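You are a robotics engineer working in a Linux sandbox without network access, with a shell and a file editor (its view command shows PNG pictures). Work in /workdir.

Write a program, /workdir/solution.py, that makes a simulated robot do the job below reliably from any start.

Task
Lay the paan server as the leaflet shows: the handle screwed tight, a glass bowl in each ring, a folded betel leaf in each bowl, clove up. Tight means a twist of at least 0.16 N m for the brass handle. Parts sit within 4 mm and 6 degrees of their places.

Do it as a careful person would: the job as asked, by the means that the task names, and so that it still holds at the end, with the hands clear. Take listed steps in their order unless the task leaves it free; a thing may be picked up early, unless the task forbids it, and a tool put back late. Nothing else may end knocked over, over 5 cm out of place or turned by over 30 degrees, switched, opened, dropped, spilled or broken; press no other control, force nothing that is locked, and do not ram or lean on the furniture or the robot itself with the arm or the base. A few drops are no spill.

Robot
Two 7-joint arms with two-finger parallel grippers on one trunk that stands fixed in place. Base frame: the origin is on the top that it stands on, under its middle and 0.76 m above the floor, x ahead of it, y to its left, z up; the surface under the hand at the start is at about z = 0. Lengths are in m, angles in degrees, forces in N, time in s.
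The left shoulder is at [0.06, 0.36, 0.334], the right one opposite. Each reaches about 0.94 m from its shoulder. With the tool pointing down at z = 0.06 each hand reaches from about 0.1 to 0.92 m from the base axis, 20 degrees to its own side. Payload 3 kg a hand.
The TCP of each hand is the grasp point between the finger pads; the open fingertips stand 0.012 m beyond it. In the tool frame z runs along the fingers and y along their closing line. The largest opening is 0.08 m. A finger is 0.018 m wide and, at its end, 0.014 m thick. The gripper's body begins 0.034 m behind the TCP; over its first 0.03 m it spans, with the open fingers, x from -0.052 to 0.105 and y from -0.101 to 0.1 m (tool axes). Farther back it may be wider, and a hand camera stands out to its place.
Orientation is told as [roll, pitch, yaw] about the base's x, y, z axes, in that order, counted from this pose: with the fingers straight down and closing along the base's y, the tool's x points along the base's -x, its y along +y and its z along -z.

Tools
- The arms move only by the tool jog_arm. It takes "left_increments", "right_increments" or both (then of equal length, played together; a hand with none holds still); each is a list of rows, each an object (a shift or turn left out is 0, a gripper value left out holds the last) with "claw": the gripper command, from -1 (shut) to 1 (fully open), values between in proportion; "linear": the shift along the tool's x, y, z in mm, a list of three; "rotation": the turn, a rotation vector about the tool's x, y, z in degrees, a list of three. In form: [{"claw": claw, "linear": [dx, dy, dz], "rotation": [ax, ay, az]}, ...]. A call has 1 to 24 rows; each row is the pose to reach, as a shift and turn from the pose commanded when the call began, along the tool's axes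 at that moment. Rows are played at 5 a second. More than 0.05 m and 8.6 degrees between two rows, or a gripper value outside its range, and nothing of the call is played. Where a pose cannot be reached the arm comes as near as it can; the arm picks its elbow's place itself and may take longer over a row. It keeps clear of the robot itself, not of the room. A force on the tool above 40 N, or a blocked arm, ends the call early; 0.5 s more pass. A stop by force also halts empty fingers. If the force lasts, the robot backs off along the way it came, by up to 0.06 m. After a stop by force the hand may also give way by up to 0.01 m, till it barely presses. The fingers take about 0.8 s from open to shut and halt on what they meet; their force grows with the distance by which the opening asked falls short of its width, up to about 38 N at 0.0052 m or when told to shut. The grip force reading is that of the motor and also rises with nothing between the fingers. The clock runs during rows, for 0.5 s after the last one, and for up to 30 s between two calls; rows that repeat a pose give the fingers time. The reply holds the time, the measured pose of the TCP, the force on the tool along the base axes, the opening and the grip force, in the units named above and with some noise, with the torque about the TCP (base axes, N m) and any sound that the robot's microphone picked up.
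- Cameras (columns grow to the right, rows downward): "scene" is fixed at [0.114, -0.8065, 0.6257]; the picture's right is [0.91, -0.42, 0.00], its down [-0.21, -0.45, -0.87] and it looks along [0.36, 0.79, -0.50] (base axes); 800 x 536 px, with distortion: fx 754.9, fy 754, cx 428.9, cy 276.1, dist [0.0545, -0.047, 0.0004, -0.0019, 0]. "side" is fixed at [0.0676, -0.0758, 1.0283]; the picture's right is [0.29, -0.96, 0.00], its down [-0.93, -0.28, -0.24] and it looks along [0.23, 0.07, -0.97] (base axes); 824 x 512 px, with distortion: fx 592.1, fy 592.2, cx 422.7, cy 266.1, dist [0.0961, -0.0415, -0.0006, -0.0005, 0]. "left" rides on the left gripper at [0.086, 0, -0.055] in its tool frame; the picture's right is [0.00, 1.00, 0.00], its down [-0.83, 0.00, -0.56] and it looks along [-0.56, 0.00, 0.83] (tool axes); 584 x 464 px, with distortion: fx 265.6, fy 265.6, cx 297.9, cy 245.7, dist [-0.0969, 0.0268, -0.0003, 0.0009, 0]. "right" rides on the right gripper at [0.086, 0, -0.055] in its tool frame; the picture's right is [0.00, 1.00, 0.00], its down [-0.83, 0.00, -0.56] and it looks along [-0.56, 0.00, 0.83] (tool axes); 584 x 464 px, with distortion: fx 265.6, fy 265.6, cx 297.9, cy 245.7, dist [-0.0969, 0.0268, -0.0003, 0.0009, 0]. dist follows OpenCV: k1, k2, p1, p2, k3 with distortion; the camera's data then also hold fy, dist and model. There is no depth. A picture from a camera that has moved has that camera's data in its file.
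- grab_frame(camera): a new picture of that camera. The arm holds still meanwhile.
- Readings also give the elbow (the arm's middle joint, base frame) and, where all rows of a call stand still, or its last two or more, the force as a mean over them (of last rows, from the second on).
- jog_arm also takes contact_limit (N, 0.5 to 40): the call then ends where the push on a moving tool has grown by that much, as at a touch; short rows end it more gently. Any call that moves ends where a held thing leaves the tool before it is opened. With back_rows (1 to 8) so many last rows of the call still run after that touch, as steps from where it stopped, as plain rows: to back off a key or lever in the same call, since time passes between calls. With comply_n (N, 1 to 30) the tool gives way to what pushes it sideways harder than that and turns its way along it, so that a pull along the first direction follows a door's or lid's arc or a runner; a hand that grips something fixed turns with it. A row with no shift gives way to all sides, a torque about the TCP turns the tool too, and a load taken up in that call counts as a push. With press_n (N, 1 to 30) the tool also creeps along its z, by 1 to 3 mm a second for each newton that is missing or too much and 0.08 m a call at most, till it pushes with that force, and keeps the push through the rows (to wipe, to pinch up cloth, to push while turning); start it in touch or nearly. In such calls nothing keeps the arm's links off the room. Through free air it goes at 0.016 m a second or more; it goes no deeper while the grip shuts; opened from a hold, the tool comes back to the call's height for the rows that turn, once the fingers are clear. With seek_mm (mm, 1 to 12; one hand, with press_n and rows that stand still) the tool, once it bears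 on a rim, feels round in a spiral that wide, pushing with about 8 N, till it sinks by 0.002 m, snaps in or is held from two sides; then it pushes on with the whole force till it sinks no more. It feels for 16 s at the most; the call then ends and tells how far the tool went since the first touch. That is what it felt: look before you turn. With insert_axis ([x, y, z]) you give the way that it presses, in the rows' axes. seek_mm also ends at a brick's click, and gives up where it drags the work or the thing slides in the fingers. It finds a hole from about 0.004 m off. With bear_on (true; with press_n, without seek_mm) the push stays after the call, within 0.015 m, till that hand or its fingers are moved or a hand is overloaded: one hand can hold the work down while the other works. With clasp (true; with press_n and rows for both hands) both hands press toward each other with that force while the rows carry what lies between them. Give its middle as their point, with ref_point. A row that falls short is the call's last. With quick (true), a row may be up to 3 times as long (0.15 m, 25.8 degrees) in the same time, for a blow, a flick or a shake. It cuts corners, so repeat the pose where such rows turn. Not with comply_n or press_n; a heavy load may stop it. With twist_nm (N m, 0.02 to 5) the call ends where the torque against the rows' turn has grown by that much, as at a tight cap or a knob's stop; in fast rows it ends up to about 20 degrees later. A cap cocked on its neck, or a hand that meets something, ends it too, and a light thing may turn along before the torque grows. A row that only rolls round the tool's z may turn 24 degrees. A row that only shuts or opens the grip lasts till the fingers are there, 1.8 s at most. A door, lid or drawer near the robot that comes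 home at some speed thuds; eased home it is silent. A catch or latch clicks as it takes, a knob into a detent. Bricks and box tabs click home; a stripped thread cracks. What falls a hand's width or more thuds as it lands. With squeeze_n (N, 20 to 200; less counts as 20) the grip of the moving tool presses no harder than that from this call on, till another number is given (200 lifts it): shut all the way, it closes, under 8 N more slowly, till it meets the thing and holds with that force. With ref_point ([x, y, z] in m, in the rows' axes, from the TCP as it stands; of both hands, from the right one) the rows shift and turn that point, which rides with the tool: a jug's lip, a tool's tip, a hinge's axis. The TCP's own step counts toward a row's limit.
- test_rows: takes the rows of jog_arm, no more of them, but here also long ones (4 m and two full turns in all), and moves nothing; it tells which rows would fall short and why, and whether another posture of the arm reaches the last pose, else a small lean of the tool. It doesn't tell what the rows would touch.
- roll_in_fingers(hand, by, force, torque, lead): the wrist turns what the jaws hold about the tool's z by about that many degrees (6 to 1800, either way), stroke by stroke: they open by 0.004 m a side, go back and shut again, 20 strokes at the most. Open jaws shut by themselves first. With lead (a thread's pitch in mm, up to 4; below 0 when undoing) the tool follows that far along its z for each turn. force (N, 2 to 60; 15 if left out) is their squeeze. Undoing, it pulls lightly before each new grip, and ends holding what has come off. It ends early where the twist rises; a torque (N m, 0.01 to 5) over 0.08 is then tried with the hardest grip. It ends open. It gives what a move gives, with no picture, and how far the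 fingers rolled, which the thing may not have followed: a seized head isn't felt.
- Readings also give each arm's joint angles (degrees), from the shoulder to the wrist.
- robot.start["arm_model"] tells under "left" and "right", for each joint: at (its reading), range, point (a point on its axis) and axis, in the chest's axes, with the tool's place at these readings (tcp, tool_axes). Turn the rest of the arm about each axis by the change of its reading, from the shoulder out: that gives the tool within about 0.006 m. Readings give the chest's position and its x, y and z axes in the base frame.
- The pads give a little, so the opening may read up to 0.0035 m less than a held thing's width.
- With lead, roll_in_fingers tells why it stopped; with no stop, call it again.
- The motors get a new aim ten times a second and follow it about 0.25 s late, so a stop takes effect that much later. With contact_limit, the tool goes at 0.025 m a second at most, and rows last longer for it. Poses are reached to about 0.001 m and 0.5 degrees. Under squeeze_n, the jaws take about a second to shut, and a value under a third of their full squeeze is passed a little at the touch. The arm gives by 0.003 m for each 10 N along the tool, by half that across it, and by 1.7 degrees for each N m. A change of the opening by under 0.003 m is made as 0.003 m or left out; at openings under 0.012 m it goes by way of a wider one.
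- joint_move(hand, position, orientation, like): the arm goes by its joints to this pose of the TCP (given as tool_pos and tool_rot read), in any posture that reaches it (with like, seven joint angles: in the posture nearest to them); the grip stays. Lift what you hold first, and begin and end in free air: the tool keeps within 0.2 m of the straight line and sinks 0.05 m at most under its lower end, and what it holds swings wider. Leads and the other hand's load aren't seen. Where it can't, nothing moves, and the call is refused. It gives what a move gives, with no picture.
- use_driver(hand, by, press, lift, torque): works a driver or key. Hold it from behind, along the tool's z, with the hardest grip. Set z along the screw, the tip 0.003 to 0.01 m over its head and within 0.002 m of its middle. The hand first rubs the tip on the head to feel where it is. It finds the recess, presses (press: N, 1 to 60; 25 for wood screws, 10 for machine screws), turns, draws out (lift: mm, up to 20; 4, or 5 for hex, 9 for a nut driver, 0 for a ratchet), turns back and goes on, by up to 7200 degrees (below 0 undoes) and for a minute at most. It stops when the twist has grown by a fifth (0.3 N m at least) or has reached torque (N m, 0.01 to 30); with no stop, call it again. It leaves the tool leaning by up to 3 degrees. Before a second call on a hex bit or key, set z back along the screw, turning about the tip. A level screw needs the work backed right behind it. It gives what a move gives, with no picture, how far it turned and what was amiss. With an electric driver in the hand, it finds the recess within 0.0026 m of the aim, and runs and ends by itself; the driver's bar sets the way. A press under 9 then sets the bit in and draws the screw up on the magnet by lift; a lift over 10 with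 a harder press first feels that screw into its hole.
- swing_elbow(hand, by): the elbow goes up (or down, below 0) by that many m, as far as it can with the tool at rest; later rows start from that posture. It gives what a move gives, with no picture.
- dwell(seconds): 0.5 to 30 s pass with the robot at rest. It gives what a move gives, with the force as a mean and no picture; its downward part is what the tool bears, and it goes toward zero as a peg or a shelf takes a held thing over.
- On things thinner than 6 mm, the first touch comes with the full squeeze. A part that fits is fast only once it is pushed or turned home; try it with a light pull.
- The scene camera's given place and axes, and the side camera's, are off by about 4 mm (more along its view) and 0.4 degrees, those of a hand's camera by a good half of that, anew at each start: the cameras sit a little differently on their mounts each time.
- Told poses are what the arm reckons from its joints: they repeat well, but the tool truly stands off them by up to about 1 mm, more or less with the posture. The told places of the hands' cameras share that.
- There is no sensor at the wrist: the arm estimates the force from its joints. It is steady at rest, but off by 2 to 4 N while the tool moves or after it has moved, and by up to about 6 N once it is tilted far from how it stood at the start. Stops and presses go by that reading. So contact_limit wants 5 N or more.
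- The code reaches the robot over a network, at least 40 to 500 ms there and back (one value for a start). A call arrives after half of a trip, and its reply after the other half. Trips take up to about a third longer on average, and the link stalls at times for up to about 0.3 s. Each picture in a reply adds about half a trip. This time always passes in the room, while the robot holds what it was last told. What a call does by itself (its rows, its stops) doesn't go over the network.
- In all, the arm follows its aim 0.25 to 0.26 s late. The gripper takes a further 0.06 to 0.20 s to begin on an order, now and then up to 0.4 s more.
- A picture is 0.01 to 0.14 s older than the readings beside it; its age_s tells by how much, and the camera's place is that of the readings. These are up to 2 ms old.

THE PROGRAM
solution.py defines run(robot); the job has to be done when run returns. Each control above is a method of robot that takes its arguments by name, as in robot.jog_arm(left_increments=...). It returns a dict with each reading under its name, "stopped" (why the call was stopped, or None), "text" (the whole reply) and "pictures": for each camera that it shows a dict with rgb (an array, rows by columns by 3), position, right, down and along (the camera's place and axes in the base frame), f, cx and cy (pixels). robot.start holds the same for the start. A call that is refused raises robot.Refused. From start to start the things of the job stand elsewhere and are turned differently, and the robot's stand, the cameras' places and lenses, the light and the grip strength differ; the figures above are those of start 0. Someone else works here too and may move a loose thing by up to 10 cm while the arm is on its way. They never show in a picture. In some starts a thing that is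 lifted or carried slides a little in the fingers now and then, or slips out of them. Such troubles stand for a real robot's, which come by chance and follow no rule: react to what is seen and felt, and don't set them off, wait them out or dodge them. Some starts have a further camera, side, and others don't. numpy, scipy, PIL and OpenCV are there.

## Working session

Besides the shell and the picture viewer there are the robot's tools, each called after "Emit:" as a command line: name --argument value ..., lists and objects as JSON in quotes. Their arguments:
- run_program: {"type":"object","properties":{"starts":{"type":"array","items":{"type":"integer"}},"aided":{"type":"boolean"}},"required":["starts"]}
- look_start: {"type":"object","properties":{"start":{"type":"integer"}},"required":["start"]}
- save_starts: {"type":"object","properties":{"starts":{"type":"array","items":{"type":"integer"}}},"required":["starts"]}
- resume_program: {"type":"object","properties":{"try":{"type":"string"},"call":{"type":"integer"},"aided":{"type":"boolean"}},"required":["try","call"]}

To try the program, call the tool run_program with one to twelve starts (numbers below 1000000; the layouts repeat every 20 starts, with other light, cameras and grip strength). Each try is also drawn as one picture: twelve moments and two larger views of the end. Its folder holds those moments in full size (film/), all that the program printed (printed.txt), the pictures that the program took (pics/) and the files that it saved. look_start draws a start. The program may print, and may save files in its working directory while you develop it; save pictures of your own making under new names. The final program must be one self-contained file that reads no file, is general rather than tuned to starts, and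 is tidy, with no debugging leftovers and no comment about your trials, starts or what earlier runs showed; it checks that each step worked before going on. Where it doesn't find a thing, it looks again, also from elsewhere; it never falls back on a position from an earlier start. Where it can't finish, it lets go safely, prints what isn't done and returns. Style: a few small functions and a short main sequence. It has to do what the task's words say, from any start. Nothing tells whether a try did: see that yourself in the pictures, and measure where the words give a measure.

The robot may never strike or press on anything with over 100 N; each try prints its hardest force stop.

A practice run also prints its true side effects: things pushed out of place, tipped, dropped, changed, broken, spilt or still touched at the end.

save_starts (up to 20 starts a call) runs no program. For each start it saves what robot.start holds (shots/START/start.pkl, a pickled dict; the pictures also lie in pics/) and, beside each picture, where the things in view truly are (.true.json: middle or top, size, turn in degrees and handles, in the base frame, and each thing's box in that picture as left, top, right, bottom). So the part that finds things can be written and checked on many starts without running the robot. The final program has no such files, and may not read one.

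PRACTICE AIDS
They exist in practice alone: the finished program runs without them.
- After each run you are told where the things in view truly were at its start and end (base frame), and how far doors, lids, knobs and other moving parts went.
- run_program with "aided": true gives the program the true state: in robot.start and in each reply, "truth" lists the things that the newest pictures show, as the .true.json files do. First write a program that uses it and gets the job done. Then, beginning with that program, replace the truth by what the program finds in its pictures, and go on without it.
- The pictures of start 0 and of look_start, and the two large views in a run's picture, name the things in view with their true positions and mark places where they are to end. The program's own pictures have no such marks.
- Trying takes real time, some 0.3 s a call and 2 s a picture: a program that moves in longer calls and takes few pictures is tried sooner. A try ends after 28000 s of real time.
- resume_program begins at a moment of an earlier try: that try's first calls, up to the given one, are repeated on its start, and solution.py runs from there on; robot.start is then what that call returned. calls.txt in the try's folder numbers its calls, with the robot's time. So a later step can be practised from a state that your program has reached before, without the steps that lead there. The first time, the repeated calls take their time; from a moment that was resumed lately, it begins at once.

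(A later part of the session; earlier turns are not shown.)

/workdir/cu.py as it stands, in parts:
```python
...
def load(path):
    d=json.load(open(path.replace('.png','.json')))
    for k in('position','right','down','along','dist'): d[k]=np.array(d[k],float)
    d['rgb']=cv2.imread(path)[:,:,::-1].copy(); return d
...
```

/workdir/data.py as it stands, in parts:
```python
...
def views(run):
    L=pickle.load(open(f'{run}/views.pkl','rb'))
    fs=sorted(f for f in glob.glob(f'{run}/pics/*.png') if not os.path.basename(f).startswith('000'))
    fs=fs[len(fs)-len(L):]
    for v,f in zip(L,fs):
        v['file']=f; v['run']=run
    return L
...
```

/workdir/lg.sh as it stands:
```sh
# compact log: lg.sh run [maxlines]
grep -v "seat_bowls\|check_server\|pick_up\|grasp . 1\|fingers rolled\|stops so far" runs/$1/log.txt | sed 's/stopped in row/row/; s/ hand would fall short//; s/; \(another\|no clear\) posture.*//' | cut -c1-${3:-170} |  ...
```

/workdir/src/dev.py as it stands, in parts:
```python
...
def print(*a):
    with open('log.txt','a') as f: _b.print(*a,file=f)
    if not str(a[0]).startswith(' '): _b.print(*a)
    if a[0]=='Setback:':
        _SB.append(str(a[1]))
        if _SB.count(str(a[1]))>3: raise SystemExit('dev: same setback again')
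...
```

Emit:
run_program --starts '[60,64,66,68,69,71,74,75,76,77,78,79]' --aided true

```text
start 60: the program ran to its end; ended at 472 s after 255 calls; force stops 0; side effects: none; picture: runs/025_start60/film.png
truly, at the start (base frame, m): paan server middle [0.305, 0.005, 0.016], turned -90.0 degrees; glass serving bowl middle [0.237, 0.2, 0.035], turned -90.0 degrees; folded betel leaf middle [0.273, -0.147, 0.02], turned 110.0 degrees; glass serving bowl middle [0.355, 0.2, 0.035], turned -50.0 degrees; folded betel leaf middle [0.344, -0.209, 0.02], turned 120.0 degrees; glass serving bowl middle [0.473, 0.2, 0.035], turned -10.0 degrees; folded betel leaf middle [0.456, -0.121, 0.015], turned 156.0 degrees; brass handle middle [0.47, -0.188, 0.071], turned -90.0 degrees; lid middle [0.6, -0.43, 0.093], turned -102.0 degrees; leaflet middle [0.649, -0.016, 0.133], turned -88.0 degrees; honey jar middle [0.6, -0.43, 0.048], turned -102.0 degrees; lid middle [0.56, -0.6, 0.059], turned -12.0 degrees; steel cup of cardamom pods middle [0.415, -0.385, 0.02], turned -90.0 degrees; steel cup of rock sugar middle [0.47, -0.305, 0.02], turned -90.0 degrees; food box middle [0.56, -0.6, 0.03], turned -12.0 degrees; steel cup of fennel seeds middle [0.38, -0.3, 0.02], turned -90.0 degrees
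truly, at the end (base frame, m): paan server middle [0.305, 0.005, 0.016], turned -90.0 degrees; glass serving bowl middle [0.272, -0.051, 0.043], turned -138.0 degrees; folded betel leaf middle [0.268, 0.06, 0.033], turned 150.0 degrees; glass serving bowl middle [0.368, 0.003, 0.043], turned -64.0 degrees; folded betel leaf middle [0.364, 0.005, 0.033], turned 150.0 degrees; glass serving bowl middle [0.274, 0.059, 0.043], turned 4.0 degrees; folded betel leaf middle [0.269, -0.048, 0.033], turned 150.0 degrees; brass handle middle [0.305, 0.005, 0.082], turned -47.0 degrees; side plate middle [0.31, -0.585, 0.01], turned -90.0 degrees; napkin middle [0.31, 0.635, 0.002], its own corners [[0.233, 0.703, 0.001], [0.232, 0.697, 0.002], [0.237, 0.698, 0.003], [0.239, 0.7, 0.004]], 27% lying open; lid middle [0.56, -0.6, 0.059], turned -12.0 degrees; fresh betel leaf middle [0.399, 0.444, 0.005], its own corners [[0.341, 0.461, 0.004], [0.356, 0.402, 0.006], [0.412, 0.412, 0.005], [0.395, 0.479, 0.004]], 100% lying open; food box middle [0.56, -0.6, 0.03], turned -12.0 degrees; steel thali middle [0.37, 0.41, 0.012], turned -90.0 degrees; lid middle [0.6, -0.43, 0.093], turned -102.0 degrees; fresh betel leaf middle [0.321, 0.405, 0.005], its own corners [[0.297, 0.348, 0.004], [0.355, 0.354, 0.005], [0.324, 0.47, 0.004], [0.321, 0.47, 0.004]], 100% lying open
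The server is laid.
END calls 255 pics 50 clock 472.0 real 629

start 64: the program ran to its end; ended at 806 s after 368 calls; force stops 0; side effects: server paan1 broken; picture: runs/025_start64/film.png
truly, at the start (base frame, m): paan server middle [0.255, 0.055, 0.016], turned -90.0 degrees; glass serving bowl middle [0.187, 0.25, 0.035], turned -90.0 degrees; folded betel leaf middle [0.161, -0.114, 0.02], turned 122.0 degrees; glass serving bowl middle [0.305, 0.25, 0.035], turned -50.0 degrees; folded betel leaf middle [0.254, -0.109, 0.02], turned -151.0 degrees; glass serving bowl middle [0.423, 0.25, 0.035], turned -10.0 degrees; folded betel leaf middle [0.357, -0.151, 0.02], turned -176.0 degrees; brass handle middle [0.417, -0.132, 0.071], turned -89.0 degrees; leaflet middle [0.6, 0.012, 0.133], turned -90.0 degrees; lid middle [0.55, -0.38, 0.093], turned -102.0 degrees; honey jar middle [0.55, -0.38, 0.048], turned -102.0 degrees; steel cup of cardamom pods middle [0.365, -0.335, 0.02], turned -90.0 degrees; lid middle [0.51, -0.55, 0.059], turned -12.0 degrees; steel cup of rock sugar middle [0.42, -0.255, 0.02], turned -90.0 degrees; glass bowl middle [0.593, 0.29, 0.027], turned -4.0 degrees; pale betel leaf piece middle [0.598, 0.278, 0.005], its own corners [[0.593, 0.272, 0.005], [0.592, 0.275, 0.005], [0.602, 0.285, 0.005], [0.605, 0.284, 0.006]], 100% lying open
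truly, at the end (base frame, m): paan server middle [0.255, 0.055, 0.016], turned -90.0 degrees; glass serving bowl middle [0.223, 0.001, 0.043], turned 107.0 degrees; folded betel leaf middle [0.215, 0.113, 0.033], turned 148.0 degrees; glass serving bowl middle [0.32, 0.055, 0.043], turned -65.0 degrees; folded betel leaf middle [0.317, 0.05, 0.033], turned -90.0 degrees; glass serving bowl middle [0.221, 0.109, 0.043], turned 3.0 degrees; folded betel leaf middle [0.219, 0.003, 0.033], turned 148.0 degrees; brass handle middle [0.255, 0.055, 0.082], turned -49.0 degrees; lid middle [0.51, -0.55, 0.059], turned -12.0 degrees; side plate middle [0.26, -0.535, 0.01], turned -90.0 degrees; napkin middle [0.26, 0.685, 0.002], its own corners [[0.183, 0.753, 0.001], [0.182, 0.747, 0.002], [0.187, 0.748, 0.003], [0.189, 0.75, 0.004]], 27% lying open; water jug middle [0.59, 0.66, 0.105], turned -125.0 degrees; fresh betel leaf middle [0.349, 0.494, 0.005], its own corners [[0.291, 0.511, 0.004], [0.306, 0.452, 0.006], [0.362, 0.462, 0.005], [0.345, 0.529, 0.004]], 100% lying open; food box middle [0.51, -0.55, 0.03], turned -12.0 degrees; steel thali middle [0.32, 0.46, 0.012], turned -90.0 degrees; fresh betel leaf middle [0.271, 0.455, 0.005], its own corners [[0.247, 0.398, 0.004], [0.305, 0.404, 0.005], [0.274, 0.52, 0.004], [0.271, 0.52, 0.004]], 100% lying open
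Setback: the server has moved
The server is laid.
END calls 368 pics 64 clock 805.4 real 1008

start 66: the program ran to its end; ended at 559 s after 285 calls; force stops 0; side effects: none; picture: runs/025_start66/film.png
truly, at the start (base frame, m): paan server middle [0.295, 0.004, 0.016], turned -89.0 degrees; glass serving bowl middle [0.187, 0.2, 0.035], turned -90.0 degrees; folded betel leaf middle [0.152, -0.255, 0.015], turned -40.0 degrees; glass serving bowl middle [0.305, 0.2, 0.035], turned -50.0 degrees; folded betel leaf middle [0.27, -0.198, 0.02], turned 86.0 degrees; glass serving bowl middle [0.423, 0.2, 0.035], turned -10.0 degrees; folded betel leaf middle [0.351, -0.215, 0.02], turned -28.0 degrees; brass handle middle [0.42, -0.188, 0.071], turned -90.0 degrees; leaflet middle [0.593, -0.03, 0.133], turned -90.0 degrees; lid middle [0.55, -0.43, 0.093], turned -102.0 degrees; steel cup of cardamom pods middle [0.365, -0.385, 0.02], turned -90.0 degrees; steel cup of fennel seeds middle [0.33, -0.3, 0.02], turned -90.0 degrees; steel cup of rock sugar middle [0.42, -0.305, 0.02], turned -90.0 degrees; honey jar middle [0.55, -0.43, 0.048], turned -102.0 degrees; lid middle [0.51, -0.6, 0.059], turned -12.0 degrees; leaf board middle [0.305, -0.188, 0.01], turned -90.0 degrees
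truly, at the end (base frame, m): paan server middle [0.295, 0.004, 0.016], turned -89.0 degrees; glass serving bowl middle [0.263, -0.05, 0.043], turned -149.0 degrees; folded betel leaf middle [0.358, 0.001, 0.033], turned -89.0 degrees; glass serving bowl middle [0.358, 0.005, 0.043], turned -64.0 degrees; folded betel leaf middle [0.261, 0.06, 0.033], turned 151.0 degrees; glass serving bowl middle [0.262, 0.058, 0.043], turned -9.0 degrees; folded betel leaf middle [0.263, -0.056, 0.033], turned -90.0 degrees; brass handle middle [0.295, 0.004, 0.082], turned -49.0 degrees; lid middle [0.51, -0.6, 0.059], turned -12.0 degrees; side plate middle [0.26, -0.585, 0.01], turned -90.0 degrees; food box middle [0.51, -0.6, 0.03], turned -12.0 degrees; lid middle [0.55, -0.43, 0.093], turned -102.0 degrees; steel thali middle [0.32, 0.41, 0.012], turned -90.0 degrees; steel cup of cardamom pods middle [0.365, -0.385, 0.02], turned -90.0 degrees; honey jar middle [0.55, -0.43, 0.048], turned -102.0 degrees; fresh betel leaf middle [0.271, 0.405, 0.005], its own corners [[0.247, 0.348, 0.004], [0.305, 0.354, 0.005], [0.275, 0.47, 0.004], [0.271, 0.47, 0.004]], 100% lying open
The server is laid.
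END calls 285 pics 55 clock 559.0 real 746

start 68: the program ran to its end; ended at 924 s after 512 calls; force stops 0; side effects: none; picture: runs/025_start68/film.png
truly, at the start (base frame, m): paan server middle [0.305, -0.045, 0.016], turned -90.0 degrees; glass serving bowl middle [0.237, 0.15, 0.035], turned -90.0 degrees; folded betel leaf middle [0.25, -0.269, 0.02], turned -75.0 degrees; glass serving bowl middle [0.355, 0.149, 0.035], turned -50.0 degrees; folded betel leaf middle [0.269, -0.201, 0.02], turned 153.0 degrees; glass serving bowl middle [0.473, 0.148, 0.035], turned -10.0 degrees; folded betel leaf middle [0.403, -0.269, 0.02], turned -7.0 degrees; brass handle middle [0.47, -0.238, 0.071], turned -90.0 degrees; leaflet middle [0.643, -0.08, 0.133], turned -90.0 degrees; lid middle [0.6, -0.48, 0.093], turned -102.0 degrees; steel cup of cardamom pods middle [0.415, -0.435, 0.02], turned -90.0 degrees; honey jar middle [0.6, -0.48, 0.048], turned -102.0 degrees; lid middle [0.56, -0.65, 0.059], turned -12.0 degrees; steel cup of rock sugar middle [0.47, -0.355, 0.02], turned -90.0 degrees; steel cup of fennel seeds middle [0.38, -0.35, 0.02], turned -90.0 degrees; food box middle [0.56, -0.65, 0.03], turned -12.0 degrees
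truly, at the end (base frame, m): paan server middle [0.305, -0.045, 0.016], turned -90.0 degrees; glass serving bowl middle [0.275, -0.099, 0.043], turned -115.0 degrees; folded betel leaf middle [0.273, 0.003, 0.033], turned -91.0 degrees; glass serving bowl middle [0.366, -0.046, 0.043], turned -67.0 degrees; folded betel leaf middle [0.371, -0.045, 0.033], turned 28.0 degrees; glass serving bowl middle [0.273, 0.009, 0.043], turned 2.0 degrees; folded betel leaf middle [0.269, -0.098, 0.033], turned 150.0 degrees; brass handle middle [0.305, -0.045, 0.082], turned -50.0 degrees; side plate middle [0.31, -0.635, 0.01], turned -90.0 degrees; napkin middle [0.31, 0.585, 0.002], its own corners [[0.233, 0.653, 0.001], [0.232, 0.647, 0.002], [0.237, 0.648, 0.003], [0.239, 0.65, 0.004]], 27% lying open; lid middle [0.56, -0.65, 0.059], turned -12.0 degrees; lid middle [0.6, -0.48, 0.093], turned -102.0 degrees; steel cup of cardamom pods middle [0.415, -0.435, 0.02], turned -90.0 degrees; food box middle [0.56, -0.65, 0.03], turned -12.0 degrees; fresh betel leaf middle [0.399, 0.394, 0.005], its own corners [[0.341, 0.411, 0.004], [0.356, 0.352, 0.006], [0.412, 0.362, 0.005], [0.395, 0.429, 0.004]], 100% lying open; honey jar middle [0.6, -0.48, 0.048], turned -102.0 degrees
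Setback: the leaf is not in the fingers
Setback: a leaf is not where it was expected
Setback: a leaf is not in sight
Setback: a leaf is not where it was expected
Setback: a leaf is not in sight
Setback: the leaf has moved
Setback: a leaf is not in sight
The server is laid.
END calls 512 pics 109 clock 924.4 real 1123

start 69: the program ran to its end; ended at 614 s after 312 calls; force stops 0; side effects: none; picture: runs/025_start69/film.png
truly, at the start (base frame, m): paan server middle [0.305, 0.055, 0.016], turned -90.0 degrees; glass serving bowl middle [0.237, 0.25, 0.035], turned -90.0 degrees; folded betel leaf middle [0.242, -0.148, 0.02], turned -65.0 degrees; glass serving bowl middle [0.355, 0.25, 0.035], turned -50.0 degrees; folded betel leaf middle [0.319, -0.133, 0.02], turned -18.0 degrees; glass serving bowl middle [0.473, 0.25, 0.035], turned -10.0 degrees; folded betel leaf middle [0.411, -0.147, 0.02], turned 147.0 degrees; brass handle middle [0.47, -0.138, 0.071], turned -90.0 degrees; lid middle [0.6, -0.38, 0.093], turned -102.0 degrees; lid middle [0.56, -0.55, 0.059], turned -12.0 degrees; honey jar middle [0.6, -0.38, 0.048], turned -102.0 degrees; leaflet middle [0.643, 0.02, 0.133], turned -90.0 degrees; food box middle [0.56, -0.55, 0.03], turned -12.0 degrees; glass bowl middle [0.693, 0.301, 0.027], turned -6.0 degrees; steel cup of cardamom pods middle [0.415, -0.335, 0.02], turned -90.0 degrees; folded betel leaf piece middle [0.689, 0.301, 0.011], its own corners [[0.68, 0.289, 0.011], [0.679, 0.29, 0.014], [0.702, 0.312, 0.017], [0.705, 0.311, 0.016]], 52% lying open
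truly, at the end (base frame, m): paan server middle [0.305, 0.055, 0.016], turned -90.0 degrees; glass serving bowl middle [0.272, 0.0, 0.043], turned -136.0 degrees; folded betel leaf middle [0.275, 0.105, 0.033], turned -90.0 degrees; glass serving bowl middle [0.368, 0.055, 0.043], turned -65.0 degrees; folded betel leaf middle [0.372, 0.057, 0.033], turned 30.0 degrees; glass serving bowl middle [0.274, 0.108, 0.043], turned 4.0 degrees; folded betel leaf middle [0.269, 0.002, 0.033], turned 150.0 degrees; brass handle middle [0.305, 0.055, 0.082], turned -46.0 degrees; side plate middle [0.31, -0.535, 0.01], turned -90.0 degrees; napkin middle [0.31, 0.685, 0.002], its own corners [[0.233, 0.753, 0.001], [0.232, 0.747, 0.002], [0.237, 0.748, 0.003], [0.239, 0.75, 0.004]], 27% lying open; lid middle [0.56, -0.55, 0.059], turned -12.0 degrees; fresh betel leaf middle [0.399, 0.494, 0.005], its own corners [[0.341, 0.511, 0.004], [0.356, 0.452, 0.006], [0.412, 0.462, 0.005], [0.395, 0.529, 0.004]], 100% lying open; steel thali middle [0.37, 0.46, 0.012], turned -90.0 degrees; fresh betel leaf middle [0.321, 0.455, 0.005], its own corners [[0.297, 0.398, 0.004], [0.355, 0.404, 0.005], [0.324, 0.52, 0.004], [0.321, 0.52, 0.004]], 100% lying open; food box middle [0.56, -0.55, 0.03], turned -12.0 degrees; fresh betel leaf middle [0.397, 0.416, 0.005], its own corners [[0.359, 0.455, 0.005], [0.345, 0.406, 0.006], [0.402, 0.39, 0.005], [0.416, 0.437, 0.004]], 100% lying open
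Setback: the leaf is not in the fingers
The server is laid.
END calls 312 pics 62 clock 613.5 real 762

start 71: the program ran to its end; ended at 485 s after 255 calls; force stops 0; side effects: none; picture: runs/025_start71/film.png
truly, at the start (base frame, m): paan server middle [0.305, 0.155, 0.016], turned -90.0 degrees; glass serving bowl middle [0.237, 0.35, 0.035], turned -90.0 degrees; folded betel leaf middle [0.258, -0.072, 0.02], turned 39.0 degrees; glass serving bowl middle [0.355, 0.35, 0.035], turned -50.0 degrees; folded betel leaf middle [0.321, -0.002, 0.02], turned 97.0 degrees; glass serving bowl middle [0.473, 0.35, 0.035], turned -10.0 degrees; folded betel leaf middle [0.37, -0.07, 0.02], turned 18.0 degrees; brass handle middle [0.47, -0.038, 0.071], turned -90.0 degrees; lid middle [0.6, -0.28, 0.093], turned -102.0 degrees; bowl board middle [0.355, 0.35, 0.004], turned -90.0 degrees; glass bowl middle [0.644, 0.399, 0.027], turned 4.0 degrees; honey jar middle [0.6, -0.28, 0.048], turned -102.0 degrees; folded betel leaf piece middle [0.639, 0.398, 0.011], its own corners [[0.633, 0.385, 0.011], [0.632, 0.386, 0.014], [0.651, 0.411, 0.017], [0.654, 0.411, 0.016]], 52% lying open; leaflet middle [0.648, 0.115, 0.133], turned -91.0 degrees; rolled betel leaf piece middle [0.636, 0.416, 0.011], its own corners [[0.625, 0.407, 0.007], [0.623, 0.408, 0.009], [0.645, 0.429, 0.016], [0.648, 0.427, 0.013]], 37% lying open; dark betel leaf piece middle [0.647, 0.4, 0.006], its own corners [[0.639, 0.381, 0.006], [0.627, 0.392, 0.006], [0.649, 0.417, 0.006], [0.665, 0.398, 0.007]], 100% lying open
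truly, at the end (base frame, m): paan server middle [0.305, 0.155, 0.016], turned -90.0 degrees; glass serving bowl middle [0.274, 0.101, 0.043], turned -109.0 degrees; folded betel leaf middle [0.276, 0.214, 0.033], turned 28.0 degrees; glass serving bowl middle [0.368, 0.153, 0.043], turned -52.0 degrees; folded betel leaf middle [0.366, 0.155, 0.033], turned 150.0 degrees; glass serving bowl middle [0.275, 0.211, 0.043], turned 123.0 degrees; folded betel leaf middle [0.276, 0.103, 0.033], turned 30.0 degrees; brass handle middle [0.305, 0.155, 0.082], turned -70.0 degrees; fresh betel leaf middle [0.399, 0.594, 0.005], its own corners [[0.341, 0.611, 0.004], [0.356, 0.552, 0.006], [0.412, 0.562, 0.005], [0.395, 0.629, 0.004]], 100% lying open; steel thali middle [0.37, 0.56, 0.012], turned -90.0 degrees; fresh betel leaf middle [0.321, 0.555, 0.005], its own corners [[0.297, 0.498, 0.004], [0.355, 0.504, 0.005], [0.324, 0.62, 0.004], [0.321, 0.62, 0.004]], 100% lying open; fresh betel leaf middle [0.397, 0.516, 0.005], its own corners [[0.359, 0.555, 0.005], [0.345, 0.506, 0.006], [0.402, 0.49, 0.005], [0.416, 0.537, 0.004]], 100% lying open; napkin middle [0.31, 0.785, 0.002], its own corners [[0.233, 0.853, 0.001], [0.232, 0.847, 0.002], [0.237, 0.848, 0.003], [0.239, 0.85, 0.004]], 27% lying open; side plate middle [0.31, -0.435, 0.01], turned -90.0 degrees; lid middle [0.56, -0.45, 0.059], turned -12.0 degrees; steel tumbler middle [0.615, 0.515, 0.049], turned -90.0 degrees
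The server is laid.
END calls 255 pics 51 clock 484.5 real 646

start 74: the program ran to its end; ended at 599 s after 333 calls; force stops 0; side effects: none; picture: runs/025_start74/film.png
truly, at the start (base frame, m): paan server middle [0.255, 0.005, 0.016], turned -90.0 degrees; glass serving bowl middle [0.157, 0.201, 0.035], turned -5.0 degrees; folded betel leaf middle [0.194, -0.222, 0.02], turned -87.0 degrees; glass serving bowl middle [0.305, 0.2, 0.035], turned -50.0 degrees; folded betel leaf middle [0.263, -0.217, 0.02], turned 47.0 degrees; glass serving bowl middle [0.423, 0.2, 0.035], turned -10.0 degrees; folded betel leaf middle [0.334, -0.191, 0.02], turned 31.0 degrees; brass handle middle [0.41, -0.184, 0.071], turned -88.0 degrees; leaflet middle [0.602, -0.027, 0.133], turned -90.0 degrees; lid middle [0.55, -0.43, 0.093], turned -102.0 degrees; steel cup of cardamom pods middle [0.365, -0.385, 0.02], turned -90.0 degrees; lid middle [0.51, -0.6, 0.059], turned -12.0 degrees; honey jar middle [0.55, -0.43, 0.048], turned -102.0 degrees; side plate middle [0.26, -0.585, 0.01], turned -90.0 degrees; steel cup of fennel seeds middle [0.33, -0.3, 0.02], turned -90.0 degrees; steel cup of rock sugar middle [0.42, -0.305, 0.02], turned -90.0 degrees
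truly, at the end (base frame, m): paan server middle [0.255, 0.005, 0.016], turned -90.0 degrees; glass serving bowl middle [0.223, -0.049, 0.043], turned -81.0 degrees; folded betel leaf middle [0.228, 0.063, 0.033], turned 29.0 degrees; glass serving bowl middle [0.319, 0.005, 0.043], turned -64.0 degrees; folded betel leaf middle [0.321, 0.007, 0.033], turned 30.0 degrees; glass serving bowl middle [0.225, 0.06, 0.043], turned -69.0 degrees; folded betel leaf middle [0.228, -0.047, 0.033], turned 31.0 degrees; brass handle middle [0.255, 0.005, 0.082], turned -47.0 degrees; lid middle [0.51, -0.6, 0.059], turned -12.0 degrees; side plate middle [0.26, -0.585, 0.01], turned -90.0 degrees; napkin middle [0.26, 0.635, 0.002], its own corners [[0.183, 0.703, 0.001], [0.182, 0.697, 0.002], [0.187, 0.698, 0.003], [0.189, 0.7, 0.004]], 27% lying open; food box middle [0.51, -0.6, 0.03], turned -12.0 degrees; lid middle [0.55, -0.43, 0.093], turned -102.0 degrees; fresh betel leaf middle [0.349, 0.444, 0.005], its own corners [[0.291, 0.461, 0.004], [0.306, 0.402, 0.006], [0.362, 0.412, 0.005], [0.345, 0.479, 0.004]], 100% lying open; steel thali middle [0.32, 0.41, 0.012], turned -90.0 degrees; steel cup of cardamom pods middle [0.365, -0.385, 0.02], turned -90.0 degrees
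The server is laid.
END calls 333 pics 61 clock 598.7 real 780

start 75: the program ran to its end; ended at 630 s after 273 calls; force stops 0; side effects: none; picture: runs/025_start75/film.png
truly, at the start (base frame, m): paan server middle [0.305, 0.005, 0.016], turned -90.0 degrees; glass serving bowl middle [0.237, 0.2, 0.035], turned -90.0 degrees; folded betel leaf middle [0.218, -0.174, 0.02], turned 69.0 degrees; glass serving bowl middle [0.355, 0.2, 0.035], turned -50.0 degrees; folded betel leaf middle [0.322, -0.156, 0.02], turned -60.0 degrees; glass serving bowl middle [0.473, 0.2, 0.035], turned -10.0 degrees; folded betel leaf middle [0.49, -0.131, 0.02], turned 104.0 degrees; brass handle middle [0.475, -0.182, 0.071], turned -88.0 degrees; leaflet middle [0.653, -0.044, 0.133], turned -91.0 degrees; lid middle [0.6, -0.43, 0.093], turned -102.0 degrees; steel cup of cardamom pods middle [0.415, -0.385, 0.02], turned -90.0 degrees; steel cup of rock sugar middle [0.47, -0.305, 0.02], turned -90.0 degrees; steel cup of fennel seeds middle [0.38, -0.3, 0.02], turned -90.0 degrees; honey jar middle [0.6, -0.43, 0.048], turned -102.0 degrees; leaf board middle [0.36, -0.187, 0.01], turned -88.0 degrees; glass bowl middle [0.699, 0.26, 0.027], turned 1.0 degrees
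truly, at the end (base frame, m): paan server middle [0.305, 0.005, 0.016], turned -90.0 degrees; glass serving bowl middle [0.272, -0.05, 0.043], turned -134.0 degrees; folded betel leaf middle [0.27, 0.062, 0.033], turned 149.0 degrees; glass serving bowl middle [0.367, 0.003, 0.043], turned -64.0 degrees; folded betel leaf middle [0.373, 0.005, 0.033], turned 30.0 degrees; glass serving bowl middle [0.273, 0.059, 0.043], turned 5.0 degrees; folded betel leaf middle [0.27, -0.048, 0.033], turned 149.0 degrees; brass handle middle [0.305, 0.005, 0.082], turned -48.0 degrees; side plate middle [0.31, -0.585, 0.01], turned -90.0 degrees; napkin middle [0.31, 0.635, 0.002], its own corners [[0.233, 0.703, 0.001], [0.232, 0.697, 0.002], [0.237, 0.698, 0.003], [0.239, 0.7, 0.004]], 27% lying open; lid middle [0.56, -0.6, 0.059], turned -12.0 degrees; fresh betel leaf middle [0.399, 0.444, 0.005], its own corners [[0.341, 0.461, 0.004], [0.356, 0.402, 0.006], [0.412, 0.412, 0.005], [0.395, 0.479, 0.004]], 100% lying open; food box middle [0.56, -0.6, 0.03], turned -12.0 degrees; steel thali middle [0.37, 0.41, 0.012], turned -90.0 degrees; lid middle [0.6, -0.43, 0.093], turned -102.0 degrees; fresh betel leaf middle [0.321, 0.405, 0.005], its own corners [[0.297, 0.348, 0.004], [0.355, 0.354, 0.005], [0.324, 0.47, 0.004], [0.321, 0.47, 0.004]], 100% lying open
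The server is laid.
END calls 273 pics 55 clock 629.5 real 778

start 76: the program ran to its end; ended at 553 s after 256 calls; force stops 0; side effects: none; picture: runs/025_start76/film.png
truly, at the start (base frame, m): paan server middle [0.316, 0.147, 0.016], turned -89.0 degrees; glass serving bowl middle [0.237, 0.35, 0.035], turned -90.0 degrees; folded betel leaf middle [0.246, -0.078, 0.02], turned 109.0 degrees; glass serving bowl middle [0.355, 0.35, 0.035], turned -50.0 degrees; folded betel leaf middle [0.319, -0.033, 0.02], turned -18.0 degrees; glass serving bowl middle [0.473, 0.35, 0.035], turned -10.0 degrees; folded betel leaf middle [0.394, -0.042, 0.02], turned 29.0 degrees; brass handle middle [0.47, -0.038, 0.071], turned -90.0 degrees; lid middle [0.6, -0.28, 0.093], turned -102.0 degrees; honey jar middle [0.6, -0.28, 0.048], turned -102.0 degrees; glass bowl middle [0.676, 0.4, 0.027], turned -4.0 degrees; steel tumbler middle [0.615, 0.515, 0.049], turned -90.0 degrees; folded betel leaf piece middle [0.671, 0.401, 0.011], its own corners [[0.663, 0.388, 0.011], [0.663, 0.389, 0.014], [0.684, 0.412, 0.017], [0.688, 0.411, 0.016]], 51% lying open; rolled betel leaf piece middle [0.671, 0.419, 0.011], its own corners [[0.658, 0.411, 0.007], [0.657, 0.413, 0.009], [0.681, 0.431, 0.016], [0.684, 0.428, 0.013]], 38% lying open; dark betel leaf piece middle [0.679, 0.401, 0.006], its own corners [[0.669, 0.384, 0.006], [0.658, 0.396, 0.006], [0.684, 0.417, 0.006], [0.697, 0.396, 0.007]], 100% lying open; pointed betel leaf piece middle [0.686, 0.413, 0.009], its own corners [[0.673, 0.395, 0.005], [0.66, 0.412, 0.006], [0.705, 0.416, 0.018], [0.705, 0.415, 0.017]], 100% lying open
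truly, at the end (base frame, m): paan server middle [0.316, 0.147, 0.016], turned -89.0 degrees; glass serving bowl middle [0.283, 0.092, 0.043], turned -180.0 degrees; folded betel leaf middle [0.279, 0.205, 0.033], turned 151.0 degrees; glass serving bowl middle [0.379, 0.148, 0.043], turned -65.0 degrees; folded betel leaf middle [0.383, 0.15, 0.033], turned 30.0 degrees; glass serving bowl middle [0.283, 0.201, 0.043], turned 128.0 degrees; folded betel leaf middle [0.287, 0.094, 0.033], turned 30.0 degrees; brass handle middle [0.316, 0.147, 0.082], turned -69.0 degrees; fresh betel leaf middle [0.399, 0.594, 0.005], its own corners [[0.341, 0.611, 0.004], [0.356, 0.552, 0.006], [0.412, 0.562, 0.005], [0.395, 0.629, 0.004]], 100% lying open; steel thali middle [0.37, 0.56, 0.012], turned -90.0 degrees; fresh betel leaf middle [0.321, 0.555, 0.005], its own corners [[0.297, 0.498, 0.004], [0.355, 0.504, 0.005], [0.324, 0.62, 0.004], [0.321, 0.62, 0.004]], 100% lying open; fresh betel leaf middle [0.397, 0.516, 0.005], its own corners [[0.359, 0.555, 0.005], [0.345, 0.506, 0.006], [0.402, 0.49, 0.005], [0.416, 0.537, 0.004]], 100% lying open; napkin middle [0.31, 0.785, 0.002], its own corners [[0.233, 0.853, 0.001], [0.232, 0.847, 0.002], [0.237, 0.848, 0.003], [0.239, 0.85, 0.004]], 27% lying open; side plate middle [0.31, -0.435, 0.01], turned -90.0 degrees; lid middle [0.56, -0.45, 0.059], turned -12.0 degrees; steel tumbler middle [0.615, 0.515, 0.049], turned -90.0 degrees
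The server is laid.
END calls 256 pics 50 clock 552.6 real 685

start 77: the program ran to its end; ended at 547 s after 253 calls; force stops 0; side effects: none; picture: runs/025_start77/film.png
truly, at the start (base frame, m): paan server middle [0.31, -0.046, 0.016], turned -90.0 degrees; glass serving bowl middle [0.237, 0.15, 0.035], turned -90.0 degrees; folded betel leaf middle [0.245, -0.28, 0.02], turned 56.0 degrees; glass serving bowl middle [0.355, 0.15, 0.035], turned -50.0 degrees; folded betel leaf middle [0.319, -0.233, 0.02], turned -18.0 degrees; glass serving bowl middle [0.473, 0.15, 0.035], turned -10.0 degrees; folded betel leaf middle [0.419, -0.246, 0.02], turned 90.0 degrees; brass handle middle [0.47, -0.238, 0.071], turned -90.0 degrees; lid middle [0.6, -0.48, 0.093], turned -102.0 degrees; leaflet middle [0.651, -0.086, 0.133], turned -90.0 degrees; steel cup of cardamom pods middle [0.415, -0.435, 0.02], turned -90.0 degrees; lid middle [0.56, -0.65, 0.059], turned -12.0 degrees; honey jar middle [0.6, -0.48, 0.048], turned -102.0 degrees; steel cup of rock sugar middle [0.47, -0.355, 0.02], turned -90.0 degrees; steel cup of fennel seeds middle [0.38, -0.35, 0.02], turned -90.0 degrees; food box middle [0.56, -0.65, 0.03], turned -12.0 degrees
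truly, at the end (base frame, m): paan server middle [0.31, -0.047, 0.016], turned -90.0 degrees; glass serving bowl middle [0.279, -0.102, 0.043], turned -121.0 degrees; folded betel leaf middle [0.283, 0.01, 0.033], turned 29.0 degrees; glass serving bowl middle [0.374, -0.046, 0.043], turned -63.0 degrees; folded betel leaf middle [0.376, -0.046, 0.033], turned 29.0 degrees; glass serving bowl middle [0.279, 0.009, 0.043], turned -10.0 degrees; folded betel leaf middle [0.282, -0.102, 0.033], turned 29.0 degrees; brass handle middle [0.31, -0.047, 0.082], turned -50.0 degrees; side plate middle [0.31, -0.635, 0.01], turned -90.0 degrees; napkin middle [0.31, 0.585, 0.002], its own corners [[0.233, 0.653, 0.001], [0.232, 0.647, 0.002], [0.237, 0.648, 0.003], [0.239, 0.65, 0.004]], 27% lying open; lid middle [0.56, -0.65, 0.059], turned -12.0 degrees; lid middle [0.6, -0.48, 0.093], turned -102.0 degrees; steel cup of cardamom pods middle [0.415, -0.435, 0.02], turned -90.0 degrees; food box middle [0.56, -0.65, 0.03], turned -12.0 degrees; water jug middle [0.64, 0.56, 0.105], turned -125.0 degrees; fresh betel leaf middle [0.399, 0.394, 0.005], its own corners [[0.341, 0.411, 0.004], [0.356, 0.352, 0.006], [0.412, 0.362, 0.005], [0.395, 0.429, 0.004]], 100% lying open
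The server is laid.
END calls 253 pics 50 clock 547.1 real 672

start 78: the program ran to its end; ended at 466 s after 251 calls; force stops 0; side effects: none; picture: runs/025_start78/film.png
truly, at the start (base frame, m): paan server middle [0.305, 0.005, 0.016], turned -90.0 degrees; glass serving bowl middle [0.237, 0.2, 0.035], turned -90.0 degrees; folded betel leaf middle [0.201, -0.187, 0.02], turned -109.0 degrees; glass serving bowl middle [0.355, 0.2, 0.035], turned -50.0 degrees; folded betel leaf middle [0.307, -0.185, 0.02], turned -15.0 degrees; glass serving bowl middle [0.473, 0.2, 0.035], turned -10.0 degrees; folded betel leaf middle [0.398, -0.184, 0.02], turned -154.0 degrees; brass handle middle [0.458, -0.183, 0.071], turned -87.0 degrees; lid middle [0.6, -0.43, 0.093], turned -102.0 degrees; honey jar middle [0.6, -0.43, 0.048], turned -102.0 degrees; lid middle [0.56, -0.6, 0.059], turned -12.0 degrees; steel cup of rock sugar middle [0.47, -0.305, 0.02], turned -90.0 degrees; steel cup of cardamom pods middle [0.415, -0.385, 0.02], turned -90.0 degrees; food box middle [0.56, -0.6, 0.03], turned -12.0 degrees; leaflet middle [0.641, -0.048, 0.133], turned -90.0 degrees; steel cup of fennel seeds middle [0.38, -0.3, 0.02], turned -90.0 degrees
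truly, at the end (base frame, m): paan server middle [0.305, 0.005, 0.016], turned -90.0 degrees; glass serving bowl middle [0.274, -0.049, 0.043], turned -135.0 degrees; folded betel leaf middle [0.274, 0.053, 0.033], turned -90.0 degrees; glass serving bowl middle [0.368, 0.003, 0.043], turned -65.0 degrees; folded betel leaf middle [0.373, 0.007, 0.033], turned 30.0 degrees; glass serving bowl middle [0.273, 0.058, 0.043], turned 4.0 degrees; folded betel leaf middle [0.27, -0.047, 0.033], turned 150.0 degrees; brass handle middle [0.305, 0.005, 0.082], turned -44.0 degrees; side plate middle [0.31, -0.585, 0.01], turned -90.0 degrees; napkin middle [0.31, 0.635, 0.002], its own corners [[0.233, 0.703, 0.001], [0.232, 0.697, 0.002], [0.237, 0.698, 0.003], [0.239, 0.7, 0.004]], 27% lying open; lid middle [0.56, -0.6, 0.059], turned -12.0 degrees; fresh betel leaf middle [0.399, 0.444, 0.005], its own corners [[0.341, 0.461, 0.004], [0.356, 0.402, 0.006], [0.412, 0.412, 0.005], [0.395, 0.479, 0.004]], 100% lying open; food box middle [0.56, -0.6, 0.03], turned -12.0 degrees; steel thali middle [0.37, 0.41, 0.012], turned -90.0 degrees; lid middle [0.6, -0.43, 0.093], turned -102.0 degrees; steel cup of cardamom pods middle [0.415, -0.385, 0.02], turned -90.0 degrees
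The server is laid.
END calls 251 pics 50 clock 465.7 real 602

start 79: the program ran to its end; ended at 521 s after 253 calls; force stops 0; side effects: none; picture: runs/025_start79/film.png
truly, at the start (base frame, m): paan server middle [0.305, 0.105, 0.016], turned -90.0 degrees; glass serving bowl middle [0.237, 0.3, 0.035], turned -90.0 degrees; folded betel leaf middle [0.207, -0.123, 0.02], turned -171.0 degrees; glass serving bowl middle [0.355, 0.3, 0.035], turned -50.0 degrees; folded betel leaf middle [0.312, -0.053, 0.02], turned -160.0 degrees; glass serving bowl middle [0.485, 0.264, 0.035], turned 92.0 degrees; folded betel leaf middle [0.405, -0.067, 0.02], turned 177.0 degrees; brass handle middle [0.466, -0.08, 0.071], turned -89.0 degrees; lid middle [0.6, -0.33, 0.093], turned -102.0 degrees; honey jar middle [0.6, -0.33, 0.048], turned -102.0 degrees; steel cup of rock sugar middle [0.47, -0.205, 0.02], turned -90.0 degrees; leaflet middle [0.643, 0.07, 0.133], turned -90.0 degrees; steel cup of cardamom pods middle [0.415, -0.285, 0.02], turned -90.0 degrees; steel cup of fennel seeds middle [0.38, -0.2, 0.02], turned -90.0 degrees; bowl board middle [0.355, 0.3, 0.004], turned -90.0 degrees; lid middle [0.56, -0.5, 0.059], turned -12.0 degrees
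truly, at the end (base frame, m): paan server middle [0.305, 0.105, 0.016], turned -90.0 degrees; glass serving bowl middle [0.273, 0.049, 0.043], turned -166.0 degrees; folded betel leaf middle [0.268, 0.162, 0.033], turned 149.0 degrees; glass serving bowl middle [0.368, 0.104, 0.043], turned -66.0 degrees; folded betel leaf middle [0.365, 0.106, 0.033], turned 150.0 degrees; glass serving bowl middle [0.273, 0.161, 0.043], turned 108.0 degrees; folded betel leaf middle [0.268, 0.053, 0.033], turned 149.0 degrees; brass handle middle [0.305, 0.105, 0.082], turned -69.0 degrees; fresh betel leaf middle [0.399, 0.544, 0.005], its own corners [[0.341, 0.561, 0.004], [0.356, 0.502, 0.006], [0.412, 0.512, 0.005], [0.395, 0.579, 0.004]], 100% lying open; steel thali middle [0.37, 0.51, 0.012], turned -90.0 degrees; napkin middle [0.31, 0.735, 0.002], its own corners [[0.233, 0.803, 0.001], [0.232, 0.797, 0.002], [0.237, 0.798, 0.003], [0.239, 0.8, 0.004]], 27% lying open; fresh betel leaf middle [0.321, 0.505, 0.005], its own corners [[0.297, 0.448, 0.004], [0.355, 0.454, 0.005], [0.324, 0.57, 0.004], [0.321, 0.57, 0.004]], 100% lying open; side plate middle [0.31, -0.485, 0.01], turned -90.0 degrees; fresh betel leaf middle [0.397, 0.466, 0.005], its own corners [[0.359, 0.505, 0.005], [0.345, 0.456, 0.006], [0.402, 0.44, 0.005], [0.416, 0.487, 0.004]], 100% lying open; lid middle [0.56, -0.5, 0.059], turned -12.0 degrees; food box middle [0.56, -0.5, 0.03], turned -12.0 degrees
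The server is laid.
END calls 253 pics 50 clock 520.8 real 662
```

```bash
cd /workdir; cat > t18.py <<'E'
import sys,re,pickle,glob
for run in sorted(sum([glob.glob('runs/'+a+'*') for a in sys.argv[1:]],[])):
    V={v['call']:v for v in pickle.load(open(run+'/views.pkl','rb'))};o=run[5:]+':'
    for l in open(run+'/log.txt'):
        if m:=re.match(r' grip (\d+) (\w) (0.004\d*) -> (\S+) (\S+)',l): o+=(' | %s%s '%(m[2],m[1]) if m[3]=='0.0045' else ' R')+'%.1f/%s'%(float(m[4])*1000,m[5])
        if m:=re.match(r' dwelt (\d+) (\S+) (\S+)',l): o+='>%.1f/%s'%(float(m[2])*1000,m[3])
        if m:=re.match(r' green (\d+) (\S+) (\S+)',l): o+=' [%.1f%s]'%(V[int(m[1])]['opening']*1000,'' if float(m[3])>.45 else ' g'+m[3])
        if m:=re.match(r'   stop .*held thing.* (\S+) (\S+)$',l): o+=' S'
        elif m:=re.match(r'   stop .*force.* (0.01[23]\d*|0.004\d*) (\d\.\d)$',l): o+=' F'
    print(o)
E
python3 t18.py 025; python3 dent.py 025_start64; sh lg.sh 025_start64 400 170 | sed -n '/clove/,$p' | head -60
```

```text
025_start60: | l158 4.2/2.7>4.5/2.7 [4.5] [4.5] | l185 4.8/2.9>4.8/2.2 [4.8] [4.8] | r217 4.5/2.9>4.5/3.4 [4.5] [4.5]
025_start64: | r230 4.7/2.8>4.7/1.6 [4.7 g0.09] [4.7] | l262 4.0/2.1>4.0/1.9 [4.0] [4.0] | l290 3.1/38.3>5.3/0.1 R3.1/38.9>5.0/0.4 R4.7/2.3>4.7/1.5 S [4.7] [4.7] | r339 4.3/2.1>4.3/3.3
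025_start66: | l157 4.7/2.3>4.7/1.8 [4.7] [4.7] | l186 4.9/2.0>4.9/1.7 [4.9] [4.9] | l214 4.7/2.5>4.7/2.2 [4.7] [4.7] | l241 5.4/0.2>5.4/0.0 R5.6/0.2>5.6/0.0 R4.7/1.9>4.7/1.5
025_start68: | l156 5.3/0.6 [4.7] [4.7] | l185 5.5/0.1>5.5/0.0 R5.3/0.3>5.3/0.6 R5.0/11.1>5.0/0.0 R4.5/2.7>4.5/2.2 [4.5] [4.5] | l224 5.5/0.0>5.3/0.1 R5.3/0.1>4.5/1.3 [4.7] [4.3 g0.00] | l444 4.3/2.3>4.3/2.3 [4.5] [4.5] | l490 5.0/2.4>4.7/1.8
025_start69: | l162 4.5/0.4>4.8/1.6 [4.8] [4.2 g0.00] | l212 4.8/1.4>4.8/1.4 [4.8] [4.8] | l239 4.8/2.0>4.5/2.2 [4.5] [4.5] | l268 4.5/2.5>4.5/2.3 [4.5] [4.5]
025_start71: | r156 4.6/1.2>4.9/1.2 [4.9] [4.9] | r186 4.9/1.4>4.9/2.3 [4.9] [4.9] | r214 4.6/2.5>4.6/2.6 S [4.6] [4.6]
025_start74: | r169 4.6/3.6>4.6/3.3 S [4.4] [4.4] | l203 4.6/2.1>4.6/2.2 [4.6] [4.6] | l229 5.3/0.0>5.3/0.1 R5.3/0.0>5.1/0.2 R4.6/2.2>4.6/2.0 [4.6] [4.6] | l263 4.6/2.5>4.6/2.0 | r302 4.6/1.8>4.6/1.8
025_start75: | l154 5.0/2.4>4.7/1.9 [4.7] [4.7] | l182 4.7/1.8>4.7/1.4 [4.7] [4.7] | l208 4.5/1.9>4.7/1.4 [4.7] [4.7] | l244 5.0/2.5>4.7/2.0
025_start76: | r160 4.8/1.5>4.9/2.1 [4.9] [4.9] | r190 4.8/1.7>4.7/1.5 [4.7] [4.7] | r218 4.8/1.5>4.8/1.7 [4.8] [4.8]
025_start77: | l157 4.8/2.9>4.6/2.0 [4.6] S [4.6] | l185 4.6/1.1>4.6/0.9 [4.6] [4.6] | l213 5.1/1.8>4.8/1.8 [4.8] [4.8]
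025_start78: | l157 4.8/2.3>4.8/2.0 [4.8] [4.8] | l185 4.8/2.0>4.8/1.6 [4.8] [4.8] | l212 3.7/1.0>4.8/2.0 [4.8] [4.8]
025_start79: | r159 4.8/1.0>4.8/0.7 [4.8] [4.8] | r187 4.4/1.1>4.8/1.4 [4.8] [4.8] | r214 4.8/1.9>4.8/1.9 [4.8] [4.8]
025_start64: {162,-118: -2 -1} 4.5>4.7/2.8 to(220,108)
    {258,-107: -4 -2} 4.5>4.0/2.1 to(317,55)
    {360,-150: -1 1} 4.5>3.1/38.3 4.5>3.1/38.9 4.4>4.7/2.3 to(221,1)
    {316,53: -9 -3} {220,111: -2 1} 4.5>4.3/2.1 to(220,109)
    {218,110: -2 1} {221,0: -1 2}
 clove 218 True yaw 2.2 leaf [ 162 -118    8] t0.0 err [-0.7 -0.9  0.5] T0 y0.2
 fit 227 grasp r 3 m0.88 leaf [ 162 -118    8] t0.0 err [-0.8 -0.8  0.5] T0 y-0.0
 grip 230 r 0.0045 -> 0.0047 2.8 [ 0.1607 -0.1195  0.0408] [-0.2, 22.1, 52.1] [-0.5, -0.8, 2.1]
 dwelt 231 0.0047 1.6
 green 233 35.0 0.09 leaf [ 162 -118   38] t0.2 err [-0.4 -1.1  0.6] T0 y0.2
 green 238 1439.0 0.80 leaf [221 110  80] t0.2 err [ 0.2 -0.7  0.7] T0 y0.2
 grip 241 r 0.013 -> 0.0127 0.0 [0.2208 0.1082 0.0543] [0.1, 21.7, 79.7] [-0.6, 0.8, 2.3]
 clove 254 True yaw 89.3 leaf [ 258 -108    8] t0.0 err [ 0.7 -0.5  0.5] T0 y0.3
 fit 259 grasp l 3 m0.99 leaf [ 258 -108    8] t0.0 err [ 0.7 -0.5  0.5] T0 y0.3
 grip 262 l 0.0045 -> 0.004 2.1 [ 0.2581 -0.107   0.0387] [0.1, -0.1, -100.9] [1.2, 0.8, -1.7]
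 dwelt 263 0.004 1.9
 green 265 961.0 0.71 leaf [ 258 -107   38] t0.1 err [ 0.8 -0.1 -0.8] T0 y0.1
 green 269 2450.0 0.86 leaf [318  54  81] t0.2 err [ 0.9 -0.2 -0. ] T0 y-0.4
 grip 273 l 0.013 -> 0.013 0.1 [0.3172 0.055  0.0522] [-0.2, 0.0, -40.4] [0.2, 0.8, -0.7]
 clove 282 True yaw 63.8 leaf [ 361 -151    8] t0.0 err [-0.2 -0.1  0.5] T0 y-0.2
 fit 287 grasp l 3 m1.00 leaf [ 361 -151    8] t0.0 err [-0.2 -0.1  0.5] T0 y-0.1
 grip 290 l 0.0045 -> 0.0031 38.3 [ 0.3609 -0.151   0.039 ] [-0.1, -0.1, -125.7] [-0.2, 1.8, -1.4]
 dwelt 291 0.0053 0.1
 grip 292 l 0.0115 -> 0.0115 0.1 [ 0.3609 -0.151   0.0388] [-0.1, -0.1, -125.7] [-0.2, 1.8, -1.5]
 grip 293 l 0.00445 -> 0.0031 38.9 [ 0.3609 -0.151   0.0388] [-0.1, -0.1, -125.7] [-0.2, 1.8, -1.5]
 dwelt 294 0.005 0.4
 grip 295 l 0.0115 -> 0.0121 0.0 [ 0.3609 -0.151   0.0387] [-0.1, -0.1, -125.7] [-0.2, 1.9, -1.5]
 grip 296 l 0.004399999999999999 -> 0.0047 2.3 [ 0.3609 -0.151   0.0387] [-0.1, -0.1, -125.7] [-0.2, 1.8, -1.5]
 dwelt 297 0.0047 1.5
   stop 298 row 1 (left hand): the held thing left  rows 5 from [0.3609, -0.151, 0.0387] [-0.2, 1.8, -1.5] to [0.361, -0.1511, 0.0436] [-0.6, 1.7, -2.4] 0.0047 1.7
 green 300 988.0 0.90 leaf [ 360 -151   37] t0.1 err [ 0.3  0.1 -0.5] T0 y0.4
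 green 304 2456.0 0.76 leaf [222   0  81] t0.1 err [-0.1 -0.2 -0.5] T0 y1.0
 grip 308 l 0.013 -> 0.0136 0.1 [0.2218 0.0011 0.0532] [0.1, -0.3, -160.0] [1.1, -0.2, -0.8]
 clove 318 True yaw 30.1 leaf [317  54  22] t0.0 err [ 0.  -0.4  1.5] T0 y0.1
 clove 331 True yaw 28.6 leaf [221 109  22] t13.0 err [0.1 0.9 0.6] T0 y0.8
 fit 336 grasp r 3 m0.88 leaf [221 109  21] t11.2 err [-0.1  0.9  0.1] T0 y0.1
 grip 339 r 0.0045 -> 0.0043 2.1 [0.2201 0.116  0.0522] [-3.3, 10.8, 78.3] [-0.6, -0.5, 1.2]
 dwelt 340 0.0043 3.3
 grip 349 r 0.013 -> 0.0133 0.0 [0.2204 0.1095 0.0534] [0.2, 0.1, 79.9] [0.2, 0.6, 0.9]
 clove 358 True yaw 28.7 leaf [219 110  22] t0.0 err [ 0.1 -0.5  1.5] T0 y0.7
 clove 366 True yaw 27.5 leaf [221   0  22] t0.0 err [-1.4 -0.9  1.5] T0 y-0.5
The server is laid.
END calls 368 pics 64 clock 805.4 real 1008
```

```bash
cd /workdir && cat > t20.py <<'E'
import sys,re,pickle,glob,numpy as np
A=[];C=[];P=[]
for run in sorted(glob.glob('runs/02[2345]_*')):
    V=pickle.load(open(run+'/views.pkl','rb'));d={'l':[],'r':[]};c={'l':[],'r':[]}
    for l in open(run+'/log.txt'):
        if (m:=re.match(r' grip (\d+) (\w) (0.0[12]\d*) -> (\S+) (\S+)',l)): d[m[2]].append((float(m[4])-float(m[3]))*1000)
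        if (m:=re.match(r' dwelt \d+ (0.00\S+) (\S+)',l)): P.append((float(m[1])*1000,float(m[2])))
    for v in V:
        if v['stack'][-2]=='grasp':
            e=min([(v['opening']-o)*1000 for o in (.013,.03,.05,.049)],key=abs);c[v['hand'][0]].append(e)
    A+=d['l']+d['r'];C+=c['l']+c['r']
    print(run[5:],*['%s open %.2f±%.2f close %s'%(h,np.mean(d[h]),np.std(d[h]),np.round(c[h],1)) for h in 'lr' if d[h]])
for X in (A,C): print(len(X),np.mean(X),np.std(X),np.histogram(X,np.arange(-1.25,1.3,.2))[0])
P=np.array(P)
for o in np.unique(P[:,0].round(1)): print(o,P[P[:,0].round(1)==o,1])
E
python3 t20.py | tail -32 | cut -c1-170
```

```text
023_start45 r open -0.03±0.24 close [ 0.   0.4  0.1  0.4  0.1  0.3 -0.1  0.3 -0.4]
023_start46 l open -0.50±0.00 close [ 0.3 -0.1] r open 0.17±0.19 close [0.2 0.4 0.4 0.4]
023_start47 l open -0.35±0.25 close [-0.6 -0.1] r open 0.32±0.21 close [-0.1  0.4  0.4  0.4  0.1]
023_start52 r open -0.04±0.23 close [ 0.   0.4  0.   0.2 -0.3 -0.4]
024_start52 r open -0.30±0.00 close [-0.4  0.   0. ]
025_start60 l open 0.05±0.45 close [-0.4  0.2] r open 0.12±0.30 close [ 0.1  0.3  0.3  0.  -0.4]
025_start64 l open 0.30±0.30 close [ 0.3 -0.3] r open 0.13±0.20 close [-0.1  0.4  0.1  0.1  0.1  0.  -0.3]
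025_start66 l open -0.20±0.12 close [0.  0.  0.  0.3] r open 0.17±0.25 close [0.  0.4 0.4 0.1]
025_start68 l open -0.09±0.36 close [ 0.5 -0.3 -0.5 -0.3  0.2  0. ] r open -0.13±0.33 close [ 0.   0.2  0.2 -0.5]
025_start69 l open -0.40±0.14 close [-0.5  0.1  0.1 -0.5] r open 0.00±0.00 close [-0.1  0.4  0.1  0.1]
025_start71 r open -0.22±0.17 close [ 0.2  0.4 -0.4  0.   0.3 -0.1 -0.1]
025_start74 l open -0.34±0.17 close [-0.6 -0.4 -0.6] r open 0.04±0.26 close [-0.1  0.1 -0.1  0.1 -0.1  0.3]
025_start75 l open -0.30±0.00 close [ 0.  -0.5 -0.3  0. ] r open 0.20±0.14 close [0.  0.5 0.2 0.2]
025_start76 r open 0.02±0.27 close [ 0.1  0.4  0.4  0.2 -0.4  0.  -0.3]
025_start77 l open -0.30±0.14 close [-0.1 -0.4  0.1] r open 0.10±0.29 close [-0.1  0.1  0.4  0.1]
025_start78 l open -0.30±0.14 close [0.3 0.3 0.3] r open -0.10±0.14 close [ 0.  -0.4 -0.1 -0.1]
025_start79 r open -0.17±0.14 close [ 0.   0.4  0.  -0.4 -0.6  0.2 -0.2]
181 -0.05193370165745849 0.30404113566936164 [ 0  0  0 14 47 37 29 36 15  3  0  0]
202 0.042574257425742924 0.2855762056585073 [ 0  0  0 11 28 30 52 49 31  1  0  0]
4.0 [1.9]
4.3 [3.3 2.3]
4.5 [2.7 3.4 2.2 1.3 2.2 2.3]
4.6 [2.6 3.3 2.2 2.  2.  1.8 2.  0.9]
4.7 [1.6 1.5 1.8 2.2 1.5 1.8 1.9 1.4 1.4 2.  1.5]
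4.8 [2.7 2.2 2.2 1.6 1.4 1.7 1.8 2.  1.6 2.  0.7 1.4 1.9]
4.9 [1.7 1.2 2.3 2.1]
5.0 [0.4 0. ]
5.1 [0.2]
5.3 [0.1 0.6 0.1 0.1]
5.4 [0.]
5.5 [0.]
5.6 [0.]
```

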